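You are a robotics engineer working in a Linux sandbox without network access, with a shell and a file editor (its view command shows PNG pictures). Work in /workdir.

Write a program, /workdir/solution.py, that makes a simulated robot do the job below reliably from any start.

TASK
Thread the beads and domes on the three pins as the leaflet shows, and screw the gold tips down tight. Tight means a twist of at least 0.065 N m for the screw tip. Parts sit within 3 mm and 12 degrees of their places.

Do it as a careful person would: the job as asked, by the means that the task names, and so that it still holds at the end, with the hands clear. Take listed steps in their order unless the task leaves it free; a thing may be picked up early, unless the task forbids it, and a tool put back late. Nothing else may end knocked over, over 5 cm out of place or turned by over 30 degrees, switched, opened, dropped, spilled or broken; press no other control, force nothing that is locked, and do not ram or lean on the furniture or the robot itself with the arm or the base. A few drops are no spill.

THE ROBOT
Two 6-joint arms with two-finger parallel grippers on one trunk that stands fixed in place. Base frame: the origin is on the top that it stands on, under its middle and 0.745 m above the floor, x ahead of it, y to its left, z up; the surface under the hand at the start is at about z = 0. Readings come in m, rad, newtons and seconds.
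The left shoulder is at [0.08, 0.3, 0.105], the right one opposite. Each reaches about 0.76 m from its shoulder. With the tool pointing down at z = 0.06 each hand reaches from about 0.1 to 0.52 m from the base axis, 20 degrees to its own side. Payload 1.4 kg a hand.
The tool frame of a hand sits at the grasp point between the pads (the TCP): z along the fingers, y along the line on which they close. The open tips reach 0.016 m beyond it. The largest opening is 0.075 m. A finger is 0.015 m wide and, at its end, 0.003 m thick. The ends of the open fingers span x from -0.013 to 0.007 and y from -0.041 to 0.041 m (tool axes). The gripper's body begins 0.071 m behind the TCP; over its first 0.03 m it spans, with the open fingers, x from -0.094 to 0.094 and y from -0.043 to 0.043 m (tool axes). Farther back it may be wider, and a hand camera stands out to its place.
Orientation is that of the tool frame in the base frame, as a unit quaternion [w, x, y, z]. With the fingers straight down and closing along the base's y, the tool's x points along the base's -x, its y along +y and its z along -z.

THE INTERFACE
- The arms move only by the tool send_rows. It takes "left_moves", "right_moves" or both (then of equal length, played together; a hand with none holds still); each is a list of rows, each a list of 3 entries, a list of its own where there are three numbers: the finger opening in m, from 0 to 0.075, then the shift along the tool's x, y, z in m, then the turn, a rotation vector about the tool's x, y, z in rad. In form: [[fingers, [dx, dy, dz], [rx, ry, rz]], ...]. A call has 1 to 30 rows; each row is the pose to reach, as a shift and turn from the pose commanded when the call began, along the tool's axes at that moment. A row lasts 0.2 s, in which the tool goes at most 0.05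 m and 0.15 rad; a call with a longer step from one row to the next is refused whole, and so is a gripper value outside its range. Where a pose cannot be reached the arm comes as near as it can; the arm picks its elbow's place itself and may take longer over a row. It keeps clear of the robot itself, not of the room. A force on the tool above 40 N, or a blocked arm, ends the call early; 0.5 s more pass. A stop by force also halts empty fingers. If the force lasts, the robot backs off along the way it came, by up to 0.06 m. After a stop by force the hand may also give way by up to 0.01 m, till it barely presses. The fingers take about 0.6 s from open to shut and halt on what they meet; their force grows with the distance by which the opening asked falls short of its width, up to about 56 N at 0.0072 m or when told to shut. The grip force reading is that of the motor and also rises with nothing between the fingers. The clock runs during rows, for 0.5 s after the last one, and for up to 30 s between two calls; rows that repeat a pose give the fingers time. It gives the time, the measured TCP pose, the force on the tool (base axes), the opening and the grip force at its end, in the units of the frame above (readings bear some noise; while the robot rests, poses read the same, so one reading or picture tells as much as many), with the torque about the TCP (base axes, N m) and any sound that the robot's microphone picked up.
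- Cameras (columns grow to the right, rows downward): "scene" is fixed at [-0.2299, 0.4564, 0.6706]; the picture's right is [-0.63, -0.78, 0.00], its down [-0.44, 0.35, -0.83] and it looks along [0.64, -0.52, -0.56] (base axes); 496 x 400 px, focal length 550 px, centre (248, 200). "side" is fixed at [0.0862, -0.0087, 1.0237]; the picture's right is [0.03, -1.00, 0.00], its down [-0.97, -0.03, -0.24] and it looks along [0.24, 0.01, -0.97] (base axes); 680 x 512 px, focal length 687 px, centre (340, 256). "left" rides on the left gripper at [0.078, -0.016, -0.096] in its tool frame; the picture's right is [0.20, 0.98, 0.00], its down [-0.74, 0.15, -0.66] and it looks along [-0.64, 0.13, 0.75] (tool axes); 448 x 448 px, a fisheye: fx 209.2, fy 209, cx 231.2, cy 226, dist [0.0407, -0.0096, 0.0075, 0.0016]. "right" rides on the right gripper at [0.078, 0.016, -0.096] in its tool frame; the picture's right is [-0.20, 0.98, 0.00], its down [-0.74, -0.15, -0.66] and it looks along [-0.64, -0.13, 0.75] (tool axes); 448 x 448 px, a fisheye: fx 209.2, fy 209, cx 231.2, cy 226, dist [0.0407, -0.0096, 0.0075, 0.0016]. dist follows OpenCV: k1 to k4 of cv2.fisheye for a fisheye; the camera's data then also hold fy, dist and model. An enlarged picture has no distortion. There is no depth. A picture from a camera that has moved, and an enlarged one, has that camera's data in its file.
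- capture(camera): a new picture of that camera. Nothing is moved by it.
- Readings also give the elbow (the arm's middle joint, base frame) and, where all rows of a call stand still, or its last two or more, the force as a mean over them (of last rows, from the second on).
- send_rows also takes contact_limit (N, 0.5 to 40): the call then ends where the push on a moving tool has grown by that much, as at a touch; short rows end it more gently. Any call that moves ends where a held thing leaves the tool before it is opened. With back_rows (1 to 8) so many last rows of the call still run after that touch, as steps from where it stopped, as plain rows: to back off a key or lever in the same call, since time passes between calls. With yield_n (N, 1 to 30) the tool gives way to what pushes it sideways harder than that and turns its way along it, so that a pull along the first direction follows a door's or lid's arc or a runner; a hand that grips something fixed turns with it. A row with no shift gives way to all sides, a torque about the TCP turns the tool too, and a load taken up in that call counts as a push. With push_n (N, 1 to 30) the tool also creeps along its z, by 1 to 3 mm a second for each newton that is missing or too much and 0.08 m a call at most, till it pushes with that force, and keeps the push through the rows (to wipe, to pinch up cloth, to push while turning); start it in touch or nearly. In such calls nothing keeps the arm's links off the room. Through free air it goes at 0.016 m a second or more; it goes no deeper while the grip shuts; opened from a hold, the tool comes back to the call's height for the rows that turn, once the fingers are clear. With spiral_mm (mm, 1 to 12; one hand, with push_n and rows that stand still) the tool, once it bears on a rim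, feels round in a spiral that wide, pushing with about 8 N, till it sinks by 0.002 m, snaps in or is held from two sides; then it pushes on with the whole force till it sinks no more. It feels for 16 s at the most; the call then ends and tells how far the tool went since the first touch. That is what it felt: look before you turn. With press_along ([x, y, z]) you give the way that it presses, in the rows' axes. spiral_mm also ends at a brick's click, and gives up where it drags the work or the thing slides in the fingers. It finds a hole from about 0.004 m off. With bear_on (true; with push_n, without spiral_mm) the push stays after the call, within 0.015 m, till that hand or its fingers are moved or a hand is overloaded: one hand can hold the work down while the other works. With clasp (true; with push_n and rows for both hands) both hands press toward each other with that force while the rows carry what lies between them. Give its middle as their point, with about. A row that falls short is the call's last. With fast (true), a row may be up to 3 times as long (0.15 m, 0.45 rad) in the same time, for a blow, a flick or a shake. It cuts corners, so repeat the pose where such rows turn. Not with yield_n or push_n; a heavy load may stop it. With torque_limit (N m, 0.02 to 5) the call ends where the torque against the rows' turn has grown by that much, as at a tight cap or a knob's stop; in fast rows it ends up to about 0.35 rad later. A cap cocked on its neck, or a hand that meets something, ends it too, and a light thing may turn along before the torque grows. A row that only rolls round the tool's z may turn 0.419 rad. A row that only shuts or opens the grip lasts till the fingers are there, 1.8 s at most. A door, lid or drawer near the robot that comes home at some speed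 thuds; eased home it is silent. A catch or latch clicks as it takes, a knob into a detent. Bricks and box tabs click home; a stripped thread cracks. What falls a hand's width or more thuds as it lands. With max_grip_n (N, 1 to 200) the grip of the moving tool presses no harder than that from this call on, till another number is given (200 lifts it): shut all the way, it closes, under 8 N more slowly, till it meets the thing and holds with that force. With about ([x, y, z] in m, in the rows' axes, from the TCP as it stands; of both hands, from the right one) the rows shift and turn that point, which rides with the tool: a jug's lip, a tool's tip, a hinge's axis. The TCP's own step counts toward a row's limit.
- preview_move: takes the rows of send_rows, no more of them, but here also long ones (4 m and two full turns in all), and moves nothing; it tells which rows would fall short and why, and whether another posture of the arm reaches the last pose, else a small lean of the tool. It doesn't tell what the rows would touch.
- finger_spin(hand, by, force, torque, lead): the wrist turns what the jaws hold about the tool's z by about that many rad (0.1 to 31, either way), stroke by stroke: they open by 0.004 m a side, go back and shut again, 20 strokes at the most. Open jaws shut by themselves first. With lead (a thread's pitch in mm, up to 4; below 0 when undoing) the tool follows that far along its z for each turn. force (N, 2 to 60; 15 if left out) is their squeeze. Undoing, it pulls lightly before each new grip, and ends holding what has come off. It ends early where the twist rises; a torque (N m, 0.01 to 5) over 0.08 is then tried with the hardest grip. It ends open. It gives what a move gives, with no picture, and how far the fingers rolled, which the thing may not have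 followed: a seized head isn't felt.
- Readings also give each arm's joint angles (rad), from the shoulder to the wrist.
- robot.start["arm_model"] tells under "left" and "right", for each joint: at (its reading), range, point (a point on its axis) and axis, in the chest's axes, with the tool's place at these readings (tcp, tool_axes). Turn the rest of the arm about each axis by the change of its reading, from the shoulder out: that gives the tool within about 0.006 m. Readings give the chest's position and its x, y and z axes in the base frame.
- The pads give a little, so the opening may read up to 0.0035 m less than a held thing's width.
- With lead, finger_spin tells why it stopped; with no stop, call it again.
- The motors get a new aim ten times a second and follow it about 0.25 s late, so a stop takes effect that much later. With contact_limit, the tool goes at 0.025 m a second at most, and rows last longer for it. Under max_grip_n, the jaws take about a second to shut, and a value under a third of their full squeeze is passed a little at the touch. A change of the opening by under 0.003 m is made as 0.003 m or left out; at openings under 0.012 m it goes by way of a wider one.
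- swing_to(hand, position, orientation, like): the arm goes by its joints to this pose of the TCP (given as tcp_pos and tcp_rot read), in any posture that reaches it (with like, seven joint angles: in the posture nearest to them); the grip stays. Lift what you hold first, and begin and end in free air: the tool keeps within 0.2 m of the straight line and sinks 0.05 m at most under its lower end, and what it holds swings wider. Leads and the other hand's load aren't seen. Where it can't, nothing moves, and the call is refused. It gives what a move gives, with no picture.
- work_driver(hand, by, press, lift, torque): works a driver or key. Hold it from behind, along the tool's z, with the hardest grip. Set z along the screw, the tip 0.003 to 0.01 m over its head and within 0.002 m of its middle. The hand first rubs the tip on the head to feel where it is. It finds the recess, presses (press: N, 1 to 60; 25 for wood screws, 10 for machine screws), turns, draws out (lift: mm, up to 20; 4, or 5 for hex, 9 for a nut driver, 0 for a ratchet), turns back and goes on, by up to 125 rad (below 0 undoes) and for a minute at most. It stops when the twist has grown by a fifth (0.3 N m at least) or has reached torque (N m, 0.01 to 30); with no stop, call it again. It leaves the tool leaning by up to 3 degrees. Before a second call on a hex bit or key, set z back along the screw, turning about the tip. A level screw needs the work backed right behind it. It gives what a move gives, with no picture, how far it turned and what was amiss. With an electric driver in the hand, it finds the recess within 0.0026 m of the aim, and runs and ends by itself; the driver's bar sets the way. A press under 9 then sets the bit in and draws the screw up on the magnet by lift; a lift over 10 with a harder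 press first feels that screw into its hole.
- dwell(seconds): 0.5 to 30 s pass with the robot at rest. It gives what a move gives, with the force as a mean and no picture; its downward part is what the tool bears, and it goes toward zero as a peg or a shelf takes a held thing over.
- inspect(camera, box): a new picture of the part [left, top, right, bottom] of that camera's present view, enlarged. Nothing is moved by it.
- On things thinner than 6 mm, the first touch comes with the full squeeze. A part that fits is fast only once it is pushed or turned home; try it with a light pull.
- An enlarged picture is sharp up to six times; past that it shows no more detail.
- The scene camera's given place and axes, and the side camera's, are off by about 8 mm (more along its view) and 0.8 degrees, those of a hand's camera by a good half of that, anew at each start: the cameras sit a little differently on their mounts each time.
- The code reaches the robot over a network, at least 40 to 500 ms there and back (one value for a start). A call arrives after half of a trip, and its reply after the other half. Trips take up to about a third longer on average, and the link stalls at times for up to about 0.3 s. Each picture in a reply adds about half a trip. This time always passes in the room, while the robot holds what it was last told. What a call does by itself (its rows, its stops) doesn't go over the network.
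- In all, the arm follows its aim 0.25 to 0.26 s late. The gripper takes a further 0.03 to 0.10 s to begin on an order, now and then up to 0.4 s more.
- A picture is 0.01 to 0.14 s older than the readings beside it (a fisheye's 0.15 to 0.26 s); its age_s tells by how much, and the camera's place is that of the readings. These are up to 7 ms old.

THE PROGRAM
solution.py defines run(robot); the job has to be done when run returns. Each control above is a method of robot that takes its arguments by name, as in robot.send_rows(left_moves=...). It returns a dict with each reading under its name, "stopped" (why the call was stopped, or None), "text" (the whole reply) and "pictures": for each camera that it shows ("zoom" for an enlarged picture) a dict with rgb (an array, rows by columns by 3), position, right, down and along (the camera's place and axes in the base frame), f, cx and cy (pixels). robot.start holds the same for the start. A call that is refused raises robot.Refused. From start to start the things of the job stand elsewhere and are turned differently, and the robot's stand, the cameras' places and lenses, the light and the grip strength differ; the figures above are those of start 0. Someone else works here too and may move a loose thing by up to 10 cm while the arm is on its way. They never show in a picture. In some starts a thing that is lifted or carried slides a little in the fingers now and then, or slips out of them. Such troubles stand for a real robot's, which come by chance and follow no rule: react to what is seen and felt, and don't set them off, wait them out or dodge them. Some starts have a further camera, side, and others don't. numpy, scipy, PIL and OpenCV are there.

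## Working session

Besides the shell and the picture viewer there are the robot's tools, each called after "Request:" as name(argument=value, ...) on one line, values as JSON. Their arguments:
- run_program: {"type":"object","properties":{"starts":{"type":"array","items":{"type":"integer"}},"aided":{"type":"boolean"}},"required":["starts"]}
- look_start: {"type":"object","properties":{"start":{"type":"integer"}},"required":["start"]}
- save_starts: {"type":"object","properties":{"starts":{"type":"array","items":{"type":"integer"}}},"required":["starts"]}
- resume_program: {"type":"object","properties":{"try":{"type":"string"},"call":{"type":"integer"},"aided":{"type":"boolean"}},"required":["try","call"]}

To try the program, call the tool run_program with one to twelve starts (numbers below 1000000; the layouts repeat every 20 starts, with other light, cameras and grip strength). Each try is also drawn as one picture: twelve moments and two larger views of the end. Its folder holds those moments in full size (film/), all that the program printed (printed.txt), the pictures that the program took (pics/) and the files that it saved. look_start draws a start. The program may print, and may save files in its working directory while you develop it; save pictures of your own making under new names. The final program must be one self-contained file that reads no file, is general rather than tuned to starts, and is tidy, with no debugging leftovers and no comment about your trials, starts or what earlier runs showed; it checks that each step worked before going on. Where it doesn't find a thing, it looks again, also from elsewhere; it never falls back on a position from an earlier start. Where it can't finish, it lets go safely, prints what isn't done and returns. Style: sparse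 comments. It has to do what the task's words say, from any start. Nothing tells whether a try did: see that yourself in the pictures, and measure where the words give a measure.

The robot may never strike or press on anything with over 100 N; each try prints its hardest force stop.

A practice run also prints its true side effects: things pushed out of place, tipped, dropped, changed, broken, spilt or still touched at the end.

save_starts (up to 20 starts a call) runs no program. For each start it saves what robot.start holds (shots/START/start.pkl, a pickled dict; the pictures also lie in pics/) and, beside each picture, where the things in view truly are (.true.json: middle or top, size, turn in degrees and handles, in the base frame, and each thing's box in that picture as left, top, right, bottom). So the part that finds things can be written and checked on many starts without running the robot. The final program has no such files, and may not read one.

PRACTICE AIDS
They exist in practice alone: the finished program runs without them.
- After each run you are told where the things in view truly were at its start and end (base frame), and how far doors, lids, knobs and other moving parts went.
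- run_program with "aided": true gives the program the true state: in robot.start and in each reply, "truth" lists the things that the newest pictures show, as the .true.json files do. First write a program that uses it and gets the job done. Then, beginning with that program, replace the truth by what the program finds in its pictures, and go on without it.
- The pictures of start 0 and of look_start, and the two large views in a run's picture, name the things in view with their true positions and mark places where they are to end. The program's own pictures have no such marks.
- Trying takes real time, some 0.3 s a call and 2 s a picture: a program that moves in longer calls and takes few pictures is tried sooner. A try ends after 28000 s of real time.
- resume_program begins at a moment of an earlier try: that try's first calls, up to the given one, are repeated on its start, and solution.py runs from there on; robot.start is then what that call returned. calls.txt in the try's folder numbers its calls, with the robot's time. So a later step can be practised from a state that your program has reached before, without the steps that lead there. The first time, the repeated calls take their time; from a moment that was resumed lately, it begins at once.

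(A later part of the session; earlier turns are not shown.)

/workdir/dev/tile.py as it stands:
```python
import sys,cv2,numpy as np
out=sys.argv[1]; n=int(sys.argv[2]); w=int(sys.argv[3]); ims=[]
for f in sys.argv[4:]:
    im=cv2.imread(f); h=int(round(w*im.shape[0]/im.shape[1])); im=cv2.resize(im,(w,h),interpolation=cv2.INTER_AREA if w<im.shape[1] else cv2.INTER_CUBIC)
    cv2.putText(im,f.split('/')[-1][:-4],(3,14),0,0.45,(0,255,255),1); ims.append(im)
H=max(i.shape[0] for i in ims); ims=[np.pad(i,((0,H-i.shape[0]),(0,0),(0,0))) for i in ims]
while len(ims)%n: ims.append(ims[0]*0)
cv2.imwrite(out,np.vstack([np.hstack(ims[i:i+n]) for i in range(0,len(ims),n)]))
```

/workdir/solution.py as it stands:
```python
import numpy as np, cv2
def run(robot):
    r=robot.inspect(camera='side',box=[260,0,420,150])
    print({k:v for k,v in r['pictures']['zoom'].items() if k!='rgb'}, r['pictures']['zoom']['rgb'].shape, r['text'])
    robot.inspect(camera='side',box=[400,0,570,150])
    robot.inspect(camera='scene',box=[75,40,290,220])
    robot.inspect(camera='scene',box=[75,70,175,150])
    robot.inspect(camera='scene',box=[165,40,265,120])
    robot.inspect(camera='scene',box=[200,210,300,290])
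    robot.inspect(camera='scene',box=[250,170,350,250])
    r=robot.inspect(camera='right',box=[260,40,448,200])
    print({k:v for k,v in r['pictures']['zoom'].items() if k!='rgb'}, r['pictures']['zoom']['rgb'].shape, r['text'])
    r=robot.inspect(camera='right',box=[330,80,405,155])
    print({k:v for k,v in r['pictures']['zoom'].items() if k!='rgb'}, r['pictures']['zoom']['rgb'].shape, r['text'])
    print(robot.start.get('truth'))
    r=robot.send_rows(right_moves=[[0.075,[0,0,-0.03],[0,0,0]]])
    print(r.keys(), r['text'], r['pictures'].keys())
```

View /workdir/viz/m_side1.jpg

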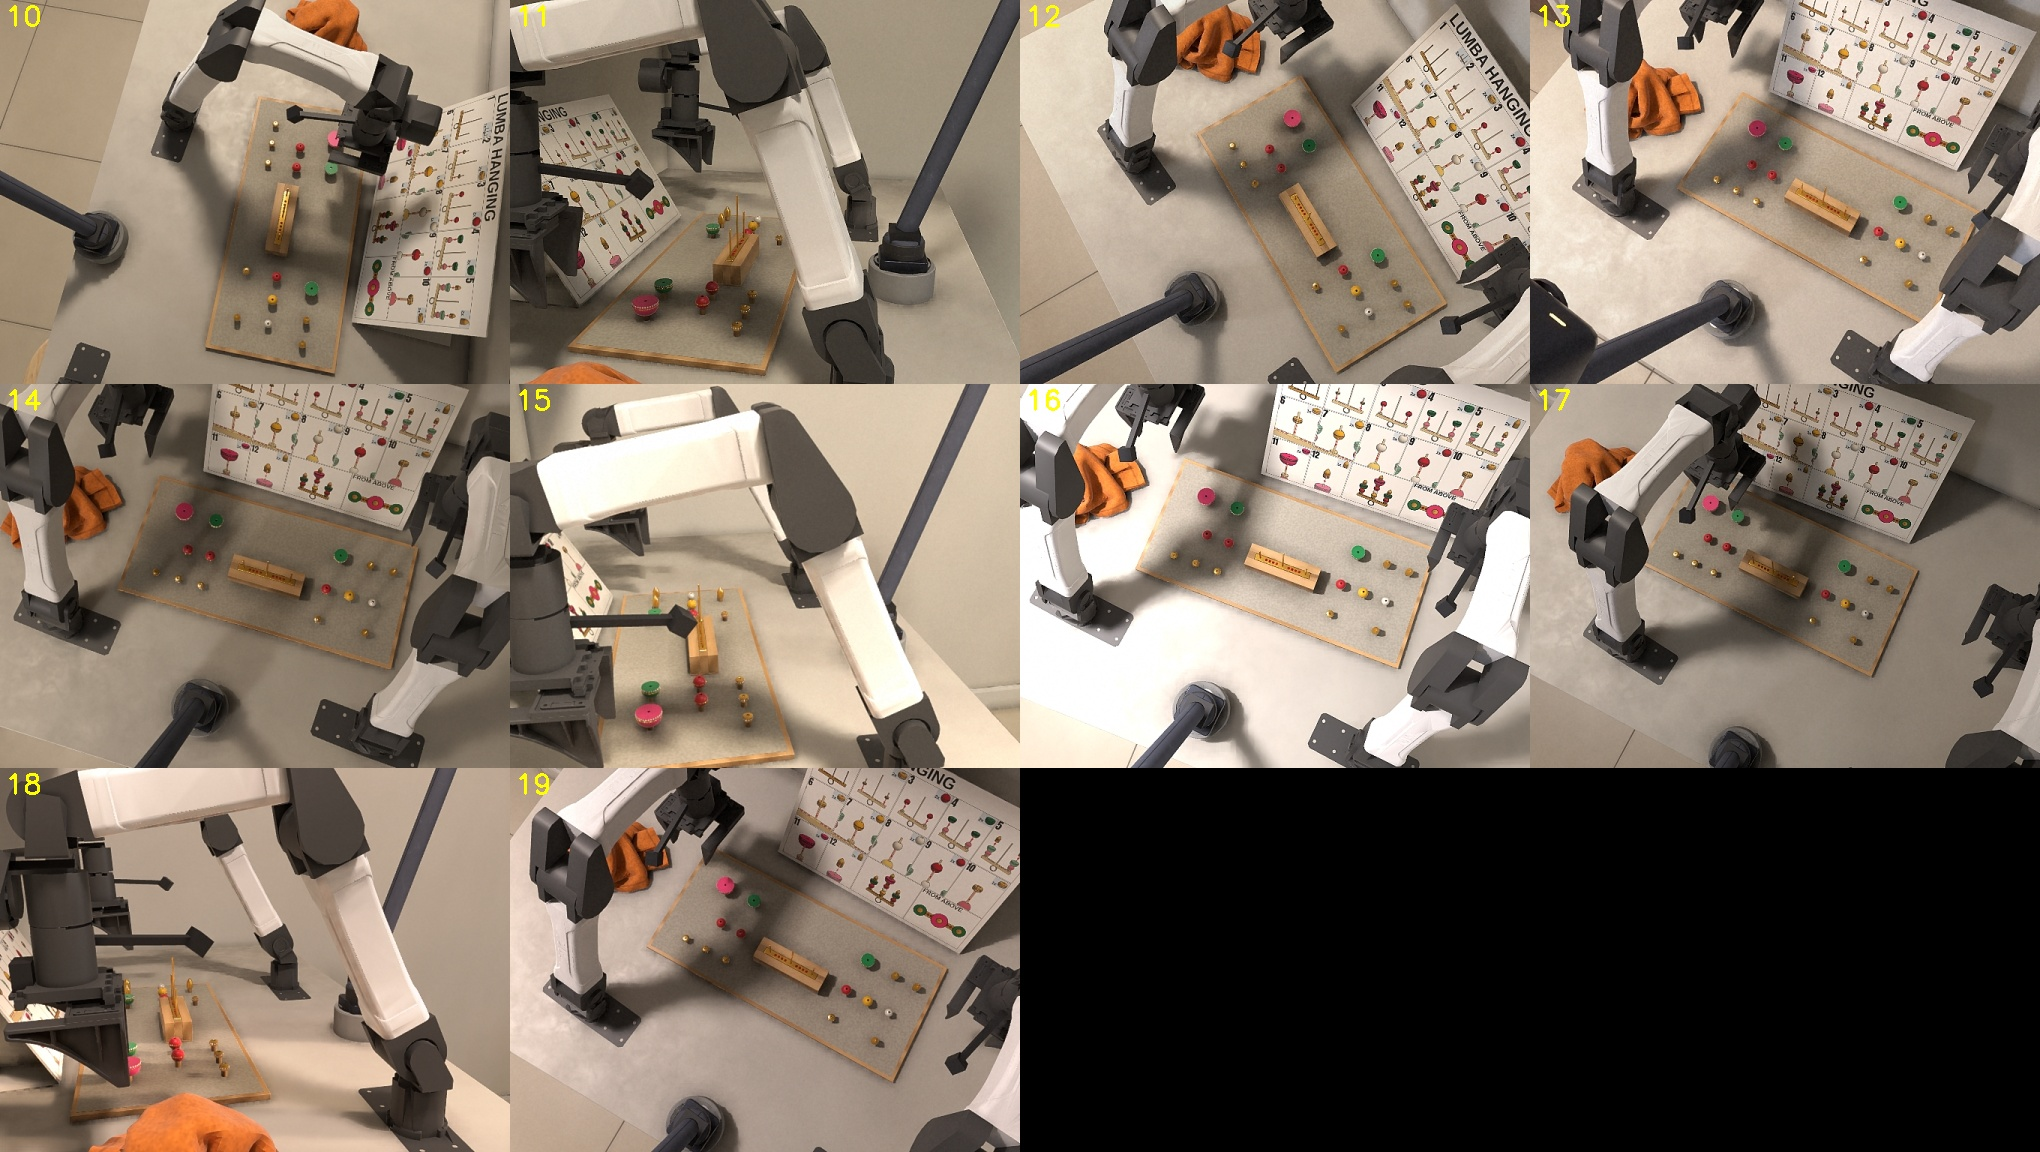

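```bash
cd /workdir; cat > dev/base.py <<'E'
import numpy as np, cv2, pickle, time, os
from scipy.spatial.transform import Rotation as Rot
from scipy.optimize import least_squares
np.set_printoptions(precision=4,suppress=True,linewidth=200)
def quat2R(q): return Rot.from_quat([q[1],q[2],q[3],q[0]]).as_matrix()
def R2quat(R):
    x,y,z,w=Rot.from_matrix(R).as_quat(); return [float(w),float(x),float(y),float(z)]
def tool(az,tilt): return (Rot.from_euler('z',az)*Rot.from_euler('y',np.pi-tilt)).as_matrix()
LOG=[]
class Rec:
    def __init__(s,robot): s.r=robot; s.start=robot.start; s.last=robot.start; s.Refused=robot.Refused; LOG.append(('start',{},s.strip(robot.start),None))
    def strip(s,r):
        d=dict(r); d['pictures']={c:{k:v for k,v in p.items() if k!='rgb'} for c,p in r.get('pictures',{}).items()}; return d
    def __getattr__(s,n):
        def f(tag=None,**k):
            r=getattr(s.r,n)(**k); LOG.append((n,k,s.strip(r),tag))
            if 'left_tcp_pos' in r: s.last=r
            return r
        return f
def save(): pickle.dump(LOG,open('log.pkl','wb'))
def board_truth(robot):
    P=[t for t in robot.start['truth'] if t['name'] in('spacer bead','silk bead','pearl bead','small dome','large dome','screw tip')]
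    c=np.mean([t['centre'] for t in P],0); yaw=np.radians(P[0]['yaw']+90)
    R=Rot.from_euler('z',yaw).as_matrix(); o=c+R@[-0.0133,0.0183,0]; o[2]=0
    return o,R
class Arm0:
    def __init__(s,rb,h):
        s.rb=rb;s.h=h;s.g=0.075; s.base=np.array([0.06,0.3 if h=='left' else -0.3,0]); s.p,s.R=s.meas()
    def meas(s): r=s.rb.last; return np.array(r[s.h+'_tcp_pos']),quat2R(r[s.h+'_tcp_rot'])
    def az(s,p): d=p-s.base; return np.arctan2(d[1],d[0])
    def swing(s,p,R):
        r=s.rb.swing_to(hand=s.h,position=[float(x) for x in p],orientation=R2quat(R)); s.p,s.R=np.array(p),R; return r
    def path(s,poses,g=None,tag=None,**k):
        if g is not None: s.g=g
        rows=[[float(s.g),(s.R.T@(p-s.p)).tolist(),Rot.from_matrix(s.R.T@R).as_rotvec().tolist()] for p,R in poses]
        r=s.rb.send_rows(tag=tag or dict(h=s.h,p=poses[-1][0],R=poses[-1][1]),**{s.h+'_moves':rows},**k); s.p,s.R=poses[-1]; return r
    def go(s,p,R=None,g=None,step=0.03,hold=0,**k):
        R=s.R if R is None else R; p=np.array(p); w=Rot.from_matrix(s.R.T@R).as_rotvec()
        n=int(max(1,np.ceil(np.linalg.norm(p-s.p)/step),np.ceil(np.linalg.norm(w)/0.12)))
        P=[(s.p+(p-s.p)*i/n,s.R@Rot.from_rotvec(w*i/n).as_matrix()) for i in range(1,n+1)]
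        return s.path(P+[P[-1]]*hold,g,**k)
def box(pic,P,half):
    d=P-pic['position']; v=np.array([d@pic['right'],d@pic['down'],d@pic['along']])
    if 'dist' in pic:
        th=np.arctan2(np.hypot(v[0],v[1]),v[2]); k=pic['dist']; r=th*(1+k[0]*th**2+k[1]*th**4+k[2]*th**6+k[3]*th**8)/np.hypot(v[0],v[1])
        u=np.array([pic['cx']+pic['f']*r*v[0],pic['cy']+pic['fy']*r*v[1]])
    else: u=np.array([pic['cx'],pic['cy']])+pic['f']*v[:2]/v[2]
    return [int(u[0]-half),int(u[1]-half),int(u[0]+half),int(u[1]+half)]
E
cat > dev/e1.py <<'E'
def run(robot):
    print(os.getcwd(),os.listdir('.'),os.path.exists('/workdir/dev'))
    rb=Rec(robot); o,Rb=board_truth(robot); print(o)
    A=Arm0(rb,'right'); 
    p=o+[0,0,0.18]; R=tool(A.az(p),np.radians(25))
    r=A.swing(A.p+[0,0,0.08],tool(0,np.radians(25))); print(r['text'])
    r=A.swing(p,R); print(r['text'])
    def show(t):
        m,Rm=A.meas(); print(t,'cmd',(A.p-p)*1e3,'meas',(m-p)*1e3,'rot',np.degrees(Rot.from_matrix(Rm@A.R.T).as_rotvec()),rb.last['right_joint angles'],rb.last['right_wrist_force'],rb.last['time_s'])
    show('swing')
    rb.dwell(seconds=2); show('dwell')
    pic=rb.capture(camera='right')['pictures']['right']
    rb.inspect(camera='right',box=box(pic,o+[0,0,0.14],40))
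    rb.inspect(camera='right',box=box(pic,o+[0,0,0.14],18))
    rb.inspect(camera='right',box=box(pic,o+[0,0,0.07],70))
    A.go(A.p,g=0.013,hold=2); print(rb.last['text'])
    rb.inspect(camera='right',box=box(pic,p,40))
    for c in ('scene','side'):
        rb.inspect(camera=c,box=box(robot.start['pictures'][c],o+[0,0,0.15],50))
    u=np.array([np.cos(A.az(p)),np.sin(A.az(p)),0]); v=np.array([-u[1],u[0],0])
    for name,d in (('rad',u),('tan',v),('z',np.array([0,0,1.]))):
        for k in list(range(1,9))+list(range(7,-9,-1))+list(range(-7,1)):
            A.go(p+d*k*0.0015); show(name)
    save()
E
cat dev/base.py dev/e1.py > solution.py
```

```text
(no output)
```

Request:
run_program(starts=[0], aided=true)

```text
start 0: the program ran to its end; ended at 89 s after 107 calls; force stops 0; side effects: none; picture: runs/004_start0/film.png
truly, at the start (base frame, m): spacer bead middle [0.298, 0.088, 0.023], turned -86.0 degrees; silk bead middle [0.357, 0.092, 0.028], turned -86.0 degrees; small dome middle [0.427, 0.107, 0.027], turned -86.0 degrees; spacer bead middle [0.294, 0.133, 0.023], turned -86.0 degrees; silk bead middle [0.354, 0.137, 0.028], turned -86.0 degrees; small dome middle [0.444, -0.142, 0.027], turned -86.0 degrees; spacer bead middle [0.291, 0.178, 0.023], turned -86.0 degrees; silk bead middle [0.377, -0.182, 0.028], turned -86.0 degrees; pearl bead middle [0.38, -0.227, 0.026], turned -86.0 degrees; silk bead middle [0.374, -0.137, 0.028], turned -86.0 degrees; spacer bead middle [0.314, -0.142, 0.023], turned -86.0 degrees; large dome middle [0.422, 0.172, 0.028], turned -86.0 degrees; screw tip middle [0.449, -0.202, 0.03], turned -86.0 degrees; screw tip middle [0.452, -0.247, 0.03], turned -86.0 degrees; screw tip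 middle [0.32, -0.231, 0.03], turned -86.0 degrees; orange t-shirt middle [0.347, 0.417, 0.032], its own corners (two of the hem, then the upper outer ends) [[0.269, 0.407, 0.001], [0.34, 0.42, 0.001], [0.403, 0.322, 0.001], [0.287, 0.489, 0.001]], the middle of its top edge [0.433, 0.4, 0.005], 20% lying open
truly, at the end (base frame, m): spacer bead middle [0.298, 0.088, 0.023], turned -86.0 degrees; silk bead middle [0.357, 0.092, 0.028], turned -86.0 degrees; small dome middle [0.427, 0.107, 0.027], turned -86.0 degrees; spacer bead middle [0.294, 0.133, 0.023], turned -86.0 degrees; silk bead middle [0.354, 0.137, 0.028], turned -86.0 degrees; small dome middle [0.444, -0.142, 0.027], turned -86.0 degrees; spacer bead middle [0.291, 0.178, 0.023], turned -86.0 degrees; silk bead middle [0.377, -0.182, 0.028], turned -86.0 degrees; pearl bead middle [0.38, -0.227, 0.026], turned -86.0 degrees; silk bead middle [0.374, -0.137, 0.028], turned -86.0 degrees; spacer bead middle [0.314, -0.142, 0.023], turned -86.0 degrees; large dome middle [0.422, 0.172, 0.028], turned -86.0 degrees; screw tip middle [0.449, -0.202, 0.03], turned -86.0 degrees; screw tip middle [0.452, -0.247, 0.03], turned -86.0 degrees; screw tip middle [0.32, -0.231, 0.03], turned -86.0 degrees; lumba bar middle [0.356, -0.023, 0.076], turned -86.0 degrees
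1.145, 1.571, -0.007] [1.5, 0.7, 3.2] 75.8
z cmd [ 0.   0.  -1.5] meas [ 0.8441 -3.2277  5.9   ] rot [ 0.2864 -0.599  -0.0035] [0.747, 0.29, 0.0, 1.267, 1.138, 1.571, -0.007] [1.1, 0.3, 2.4] 76.6
z cmd [ 0.  0. -3.] meas [ 1.4441 -2.8277  5.    ] rot [ 0.2864 -0.599  -0.0035] [0.747, 0.29, 0.0, 1.272, 1.131, 1.571, -0.007] [0.9, 1.0, 2.8] 77.4
z cmd [ 0.   0.  -4.5] meas [ 1.1441 -2.7277  2.6   ] rot [ 0.2864 -0.599  -0.0035] [0.747, 0.29, 0.0, 1.281, 1.126, 1.571, -0.007] [2.5, 0.6, 2.6] 78.3
z cmd [ 0.  0. -6.] meas [ 1.2441 -2.9277  0.5   ] rot [ 0.1002 -0.4324 -0.0083] [0.747, 0.29, 0.0, 1.288, 1.121, 1.571, -0.007] [2.2, 1.8, 2.9] 79.1
z cmd [ 0.   0.  -7.5] meas [ 1.1441 -2.8277 -1.8   ] rot [ 0.059  -0.3284  0.0008] [0.747, 0.29, 0.0, 1.299, 1.114, 1.571, -0.007] [2.3, 1.1, 3.3] 80.0
z cmd [ 0.  0. -9.] meas [ 0.7441 -3.0277 -6.1   ] rot [-0.1364 -0.1383 -0.0451] [0.747, 0.288, 0.0, 1.314, 1.101, 1.571, -0.007] [2.8, 2.3, 3.0] 80.8
z cmd [  0.    0.  -10.5] meas [ 1.3441 -2.6277 -7.4   ] rot [-0.0952 -0.2423 -0.0542] [0.747, 0.288, 0.0, 1.319, 1.094, 1.571, -0.007] [2.9, 0.2, 3.0] 81.6
z cmd [  0.   0. -12.] meas [ 1.4441 -2.3277 -9.3   ] rot [-0.0952 -0.2423 -0.0542] [0.747, 0.288, 0.0, 1.326, 1.089, 1.571, -0.007] [2.3, 1.7, 2.9] 82.5
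z cmd [  0.    0.  -10.5] meas [ 1.6441 -2.1277 -9.1   ] rot [-0.0952 -0.2423 -0.0542] [0.747, 0.288, 0.0, 1.326, 1.087, 1.571, -0.007] [0.7, 1.0, 2.0] 83.3
z cmd [ 0.  0. -9.] meas [ 1.6441 -2.2277 -9.1   ] rot [-0.0952 -0.2423 -0.0542] [0.747, 0.288, 0.0, 1.326, 1.087, 1.571, -0.007] [0.7, 0.3, 0.1] 84.2
z cmd [ 0.   0.  -7.5] meas [ 1.6441 -2.2277 -9.1   ] rot [-0.0952 -0.2423 -0.0542] [0.747, 0.288, 0.0, 1.326, 1.087, 1.571, -0.007] [-0.1, -0.5, -1.4] 85.0
z cmd [ 0.  0. -6.] meas [ 1.3441 -2.5277 -9.2   ] rot [-0.1364 -0.1383 -0.0451] [0.747, 0.288, 0.0, 1.326, 1.091, 1.571, -0.007] [-2.7, -2.6, -4.0] 85.8
z cmd [ 0.   0.  -4.5] meas [ 0.4441 -3.3277 -8.5   ] rot [-0.3228  0.0287 -0.05  ] [0.747, 0.29, 0.0, 1.321, 1.098, 1.571, -0.007] [-2.4, -3.8, -3.6] 86.7
z cmd [ 0.  0. -3.] meas [-0.0559 -3.8277 -8.6   ] rot [-0.3641  0.1328 -0.0409] [0.747, 0.288, 0.0, 1.321, 1.101, 1.571, -0.007] [-2.5, -3.2, -4.0] 87.5
z cmd [ 0.   0.  -1.5] meas [ 0.2441 -3.6277 -6.6   ] rot [-0.3228  0.0287 -0.05  ] [0.747, 0.288, 0.0, 1.314, 1.105, 1.571, -0.007] [-2.9, -3.6, -4.2] 88.3
z cmd [0. 0. 0.] meas [ 0.6441 -3.5277 -3.8   ] rot [-0.1364 -0.1383 -0.0451] [0.747, 0.29, 0.0, 1.306, 1.112, 1.571, -0.007] [-3.3, -4.0, -4.6] 89.2
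```

```bash
cd /workdir; ls runs/004_start0 runs/004_start0/pics; head -3 runs/004_start0/printed.txt|cut -c1-300; grep -E "^(swing|dwell|rad|tan|z )" runs/004_start0/printed.txt | python3 -c "
import sys,re
for l in sys.stdin:
    n=[float(x) for x in re.findall(r'-?\d+\.\d*',l)]
    print(l[:3],'%5.1f %5.1f %5.1f | %5.1f %5.1f %5.1f |'%tuple(n[:6]),*[int(round(n[i]*1000)) for i in (9,10,12,13,14,15)],'| %.0f %.0f %.0f'%tuple(n[16:19]))
" | head -76; python3 dev/tile.py viz/a.png 4 448 runs/004_start0/pics/00[1-9]_*.png runs/004_start0/pics/01*.png 2>/dev/null || python3 dev/tile.py viz/a.png 4 448 runs/004_start0/pics/00[1-9]_*.png
```

```text
runs/004_start0:
calls.txt
film
film.png
log.pkl
pics
printed.txt
solution.py

runs/004_start0/pics:
000_left.json
000_left.png
000_right.json
000_right.png
000_scene.json
000_scene.png
000_side.json
000_side.png
005_right.json
005_right.png
006_zoom.json
006_zoom.png
007_zoom.json
007_zoom.png
008_zoom.json
008_zoom.png
010_zoom.json
010_zoom.png
011_zoom.json
011_zoom.png
012_zoom.json
012_zoom.png
/workdir/runs/004_start0 ['.link', 'solution.py', 'printed.txt', 'pics'] True
[ 0.3557 -0.0229  0.    ]
time_s: 1.1
swi   0.0   0.0   0.0 |  -6.7  -3.2  -1.1 | 756 281 1300 1134 1569 14 | -6 -4 -5
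dwe   0.0   0.0   0.0 |  -5.8  -2.0   0.7 | 757 283 1292 1134 1569 10 | -5 -4 -5
rad   1.1   1.0   0.0 |  -3.5   0.1   1.7 | 757 291 1278 1134 1569 9 | -5 -5 -4
rad   2.2   2.1   0.0 |  -0.5   2.8   2.7 | 757 304 1262 1134 1569 9 | -6 -5 -5
rad   3.3   3.1   0.0 |   0.1   3.7   2.2 | 757 309 1257 1134 1569 9 | -6 -4 -5
rad   4.4   4.1   0.0 |   1.8   5.1   2.2 | 757 316 1244 1136 1569 9 | -4 -4 -4
rad   5.5   5.1   0.0 |   1.8   5.1   2.1 | 757 318 1244 1136 1569 9 | -6 -6 -4
rad   6.6   6.2   0.0 |   3.0   6.0   2.3 | 757 323 1236 1138 1569 9 | -5 -5 -5
rad   7.7   7.2   0.0 |   4.2   7.9   1.6 | 757 333 1225 1141 1569 9 | -5 -6 -4
rad   8.8   8.2   0.0 |   5.6   8.9   3.5 | 757 340 1208 1148 1569 9 | -6 -4 -4
rad   7.7   7.2   0.0 |   5.4   8.9   3.3 | 757 342 1206 1150 1569 9 | -2 -2 -1
rad   6.6   6.2   0.0 |   5.4   8.8   3.5 | 757 342 1206 1150 1569 9 | 1 1 1
rad   5.5   5.1   0.0 |   5.5   8.8   3.5 | 757 342 1206 1150 1569 9 | 2 3 3
rad   4.4   4.1   0.0 |   5.1   8.5   2.4 | 757 340 1210 1150 1569 9 | 4 3 3
rad   3.3   3.1   0.0 |   4.0   7.7   0.4 | 759 340 1216 1150 1569 9 | 3 4 4
rad   2.2   2.1   0.0 |   2.6   5.9  -3.4 | 757 340 1230 1150 1569 9 | 4 4 4
rad   1.1   1.0   0.0 |   0.7   4.4  -6.8 | 757 339 1243 1150 1569 9 | 6 5 4
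rad   0.0   0.0   0.0 |  -0.6   3.2  -6.6 | 757 328 1258 1143 1569 9 | 4 5 4
rad  -1.1  -1.0   0.0 |  -1.1   2.3  -5.8 | 757 321 1264 1141 1569 9 | 5 6 4
rad  -2.2  -2.1   0.0 |  -3.4   0.4  -5.2 | 757 311 1276 1140 1569 9 | 6 5 4
rad  -3.3  -3.1   0.0 |  -4.3  -0.6  -6.0 | 757 305 1288 1136 1569 9 | 6 6 4
rad  -4.4  -4.1   0.0 |  -5.0  -1.5  -6.0 | 757 298 1295 1134 1569 9 | 4 6 3
rad  -5.5  -5.1   0.0 |  -6.2  -2.4  -5.6 | 757 291 1304 1133 1569 9 | 5 5 4
rad  -6.6  -6.2   0.0 |  -7.6  -3.6  -6.5 | 757 286 1314 1129 1569 9 | 6 5 4
rad  -7.7  -7.2   0.0 |  -8.2  -4.4  -5.9 | 757 279 1319 1127 1569 9 | 4 5 4
rad  -8.8  -8.2   0.0 |  -9.5  -5.2  -6.2 | 757 274 1328 1126 1569 9 | 5 5 3
rad  -7.7  -7.2   0.0 |  -9.6  -5.2  -6.1 | 757 274 1328 1126 1569 9 | 3 3 2
rad  -6.6  -6.2   0.0 |  -9.6  -5.1  -6.1 | 757 274 1328 1126 1569 9 | 2 1 0
rad  -5.5  -5.1   0.0 |  -9.4  -5.2  -6.3 | 757 274 1328 1126 1569 9 | -1 0 -1
rad  -4.4  -4.1   0.0 |  -9.4  -5.2  -6.4 | 757 276 1328 1126 1569 9 | -2 -2 -2
rad  -3.3  -3.1   0.0 |  -8.3  -4.5  -4.2 | 757 276 1319 1126 1569 9 | -4 -3 -3
rad  -2.2  -2.1   0.0 |  -7.6  -4.1  -3.2 | 757 276 1316 1124 1569 9 | -6 -4 -4
rad  -1.1  -1.0   0.0 |  -6.0  -2.0   0.8 | 757 276 1302 1124 1569 9 | -5 -4 -4
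rad   0.0   0.0   0.0 |  -4.5  -0.8   1.3 | 757 281 1295 1124 1569 9 | -6 -4 -4
tan  -1.0   1.1   0.0 |  -4.8   0.1   1.3 | 759 283 1292 1124 1569 9 | -5 -6 -4
tan  -2.1   2.2   0.0 |  -5.2   0.5   1.3 | 761 283 1292 1124 1569 9 | -4 -4 -5
tan  -3.1   3.3   0.0 |  -5.4   0.7   1.3 | 763 283 1292 1124 1569 9 | -3 -4 -5
tan  -4.1   4.4   0.0 |  -5.5   0.8   1.4 | 763 283 1292 1126 1569 9 | -4 -5 -4
tan  -5.1   5.5   0.0 |  -5.9   2.4   2.0 | 766 284 1290 1126 1569 10 | -5 -6 -5
tan  -6.2   6.6   0.0 |  -7.5   3.9   1.9 | 771 284 1290 1126 1569 12 | -4 -6 -5
tan  -7.2   7.7   0.0 |  -7.6   4.0   1.9 | 771 284 1290 1126 1569 14 | -4 -5 -5
tan  -8.2   8.8   0.0 |  -9.0   5.5   2.0 | 777 284 1290 1126 1573 19 | -4 -5 -4
tan  -7.2   7.7   0.0 |  -8.9   5.4   2.0 | 777 284 1290 1126 1573 19 | -3 -3 -3
tan  -6.2   6.6   0.0 |  -8.6   4.8   1.9 | 775 284 1290 1126 1573 19 | -3 -3 -3
tan  -5.1   5.5   0.0 |  -8.3   4.5   1.9 | 773 284 1290 1126 1573 19 | -5 -5 -5
tan  -4.1   4.4   0.0 |  -7.5   3.9   1.9 | 771 284 1290 1124 1573 17 | -3 -3 -3
tan  -3.1   3.3   0.0 |  -7.3   3.6   1.9 | 770 284 1290 1126 1571 17 | -4 -4 -5
tan  -2.1   2.2   0.0 |  -7.0   3.2   2.0 | 768 283 1290 1124 1571 17 | -3 -2 -2
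tan  -1.0   1.1   0.0 |  -6.5   2.4   1.8 | 766 283 1290 1124 1571 16 | -3 -2 -2
tan   0.0   0.0   0.0 |  -5.3   1.4   1.6 | 763 284 1290 1124 1571 14 | -4 -3 -3
tan   1.0  -1.1   0.0 |  -3.6  -0.4   1.5 | 757 284 1290 1124 1571 9 | -5 -4 -4
tan   2.1  -2.2   0.0 |  -1.9  -2.2   1.7 | 752 283 1290 1124 1571 3 | -5 -4 -4
tan   3.1  -3.3   0.0 |  -0.8  -3.6   1.7 | 747 283 1290 1124 1571 0 | -4 -4 -4
tan   4.1  -4.4   0.0 |   0.4  -4.3   2.6 | 744 283 1288 1126 1571 -3 | -6 -4 -4
tan   5.1  -5.5   0.0 |   1.8  -5.7   2.8 | 740 283 1288 1126 1569 -5 | -4 -3 -3
tan   6.2  -6.6   0.0 |   2.9  -6.9   2.8 | 737 283 1288 1126 1569 -10 | -5 -3 -4
tan   7.2  -7.7   0.0 |   4.3  -8.2   3.2 | 731 283 1285 1126 1569 -14 | -7 -4 -4
tan   8.2  -8.8   0.0 |   4.8  -8.8   3.2 | 730 284 1286 1126 1569 -17 | -5 -4 -4
tan   7.2  -7.7   0.0 |   4.8  -8.7   3.1 | 730 284 1286 1126 1569 -17 | -4 -2 -3
tan   6.2  -6.6   0.0 |   4.7  -8.6   3.2 | 730 284 1285 1126 1569 -17 | -4 -3 -3
tan   5.1  -5.5   0.0 |   4.4  -8.2   3.2 | 731 284 1285 1126 1569 -17 | -4 -4 -4
tan   4.1  -4.4   0.0 |   3.7  -7.4   3.1 | 735 284 1285 1126 1569 -16 | -5 -4 -4
tan   3.1  -3.3   0.0 |   3.4  -7.1   3.2 | 737 284 1285 1126 1571 -16 | -4 -4 -3
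tan   2.1  -2.2   0.0 |   3.0  -6.4   3.1 | 737 284 1285 1126 1571 -16 | -2 -4 -3
tan   1.0  -1.1   0.0 |   1.8  -5.3   3.0 | 742 284 1285 1126 1571 -14 | -3 -4 -3
tan   0.0   0.0   0.0 |   0.7  -3.7   3.2 | 745 284 1285 1126 1571 -9 | -3 -4 -2
z c   0.0   0.0   1.5 |   0.5  -3.6   3.2 | 747 284 1285 1126 1571 -7 | -4 -3 -3
z c   0.0   0.0   3.0 |   0.4  -3.8   3.2 | 747 284 1285 1127 1571 -7 | -4 -5 -4
z c   0.0   0.0   4.5 |   0.1  -3.9   5.4 | 747 284 1276 1134 1571 -7 | -4 -5 -5
z c   0.0   0.0   6.0 |  -0.1  -4.3   6.1 | 747 284 1272 1140 1571 -7 | -4 -6 -4
z c   0.0   0.0   7.5 |  -0.3  -4.7   8.5 | 747 284 1264 1147 1571 -7 | -5 -5 -4
z c   0.0   0.0   9.0 |  -0.3  -4.6  10.0 | 745 286 1255 1154 1571 -7 | -5 -6 -4
z c   0.0   0.0  10.5 |  -0.3  -4.4  10.8 | 745 290 1248 1159 1571 -7 | -4 -5 -5
z c   0.0   0.0  12.0 |  -0.3  -4.5  13.5 | 745 290 1237 1166 1571 -7 | -5 -7 -5
z c   0.0   0.0  10.5 |  -0.6  -4.8  13.2 | 745 290 1237 1168 1571 -7 | -4 -5 -4
z c   0.0   0.0   9.0 |  -0.6  -4.7  13.1 | 745 290 1237 1168 1571 -7 | -3 -4 -3
```

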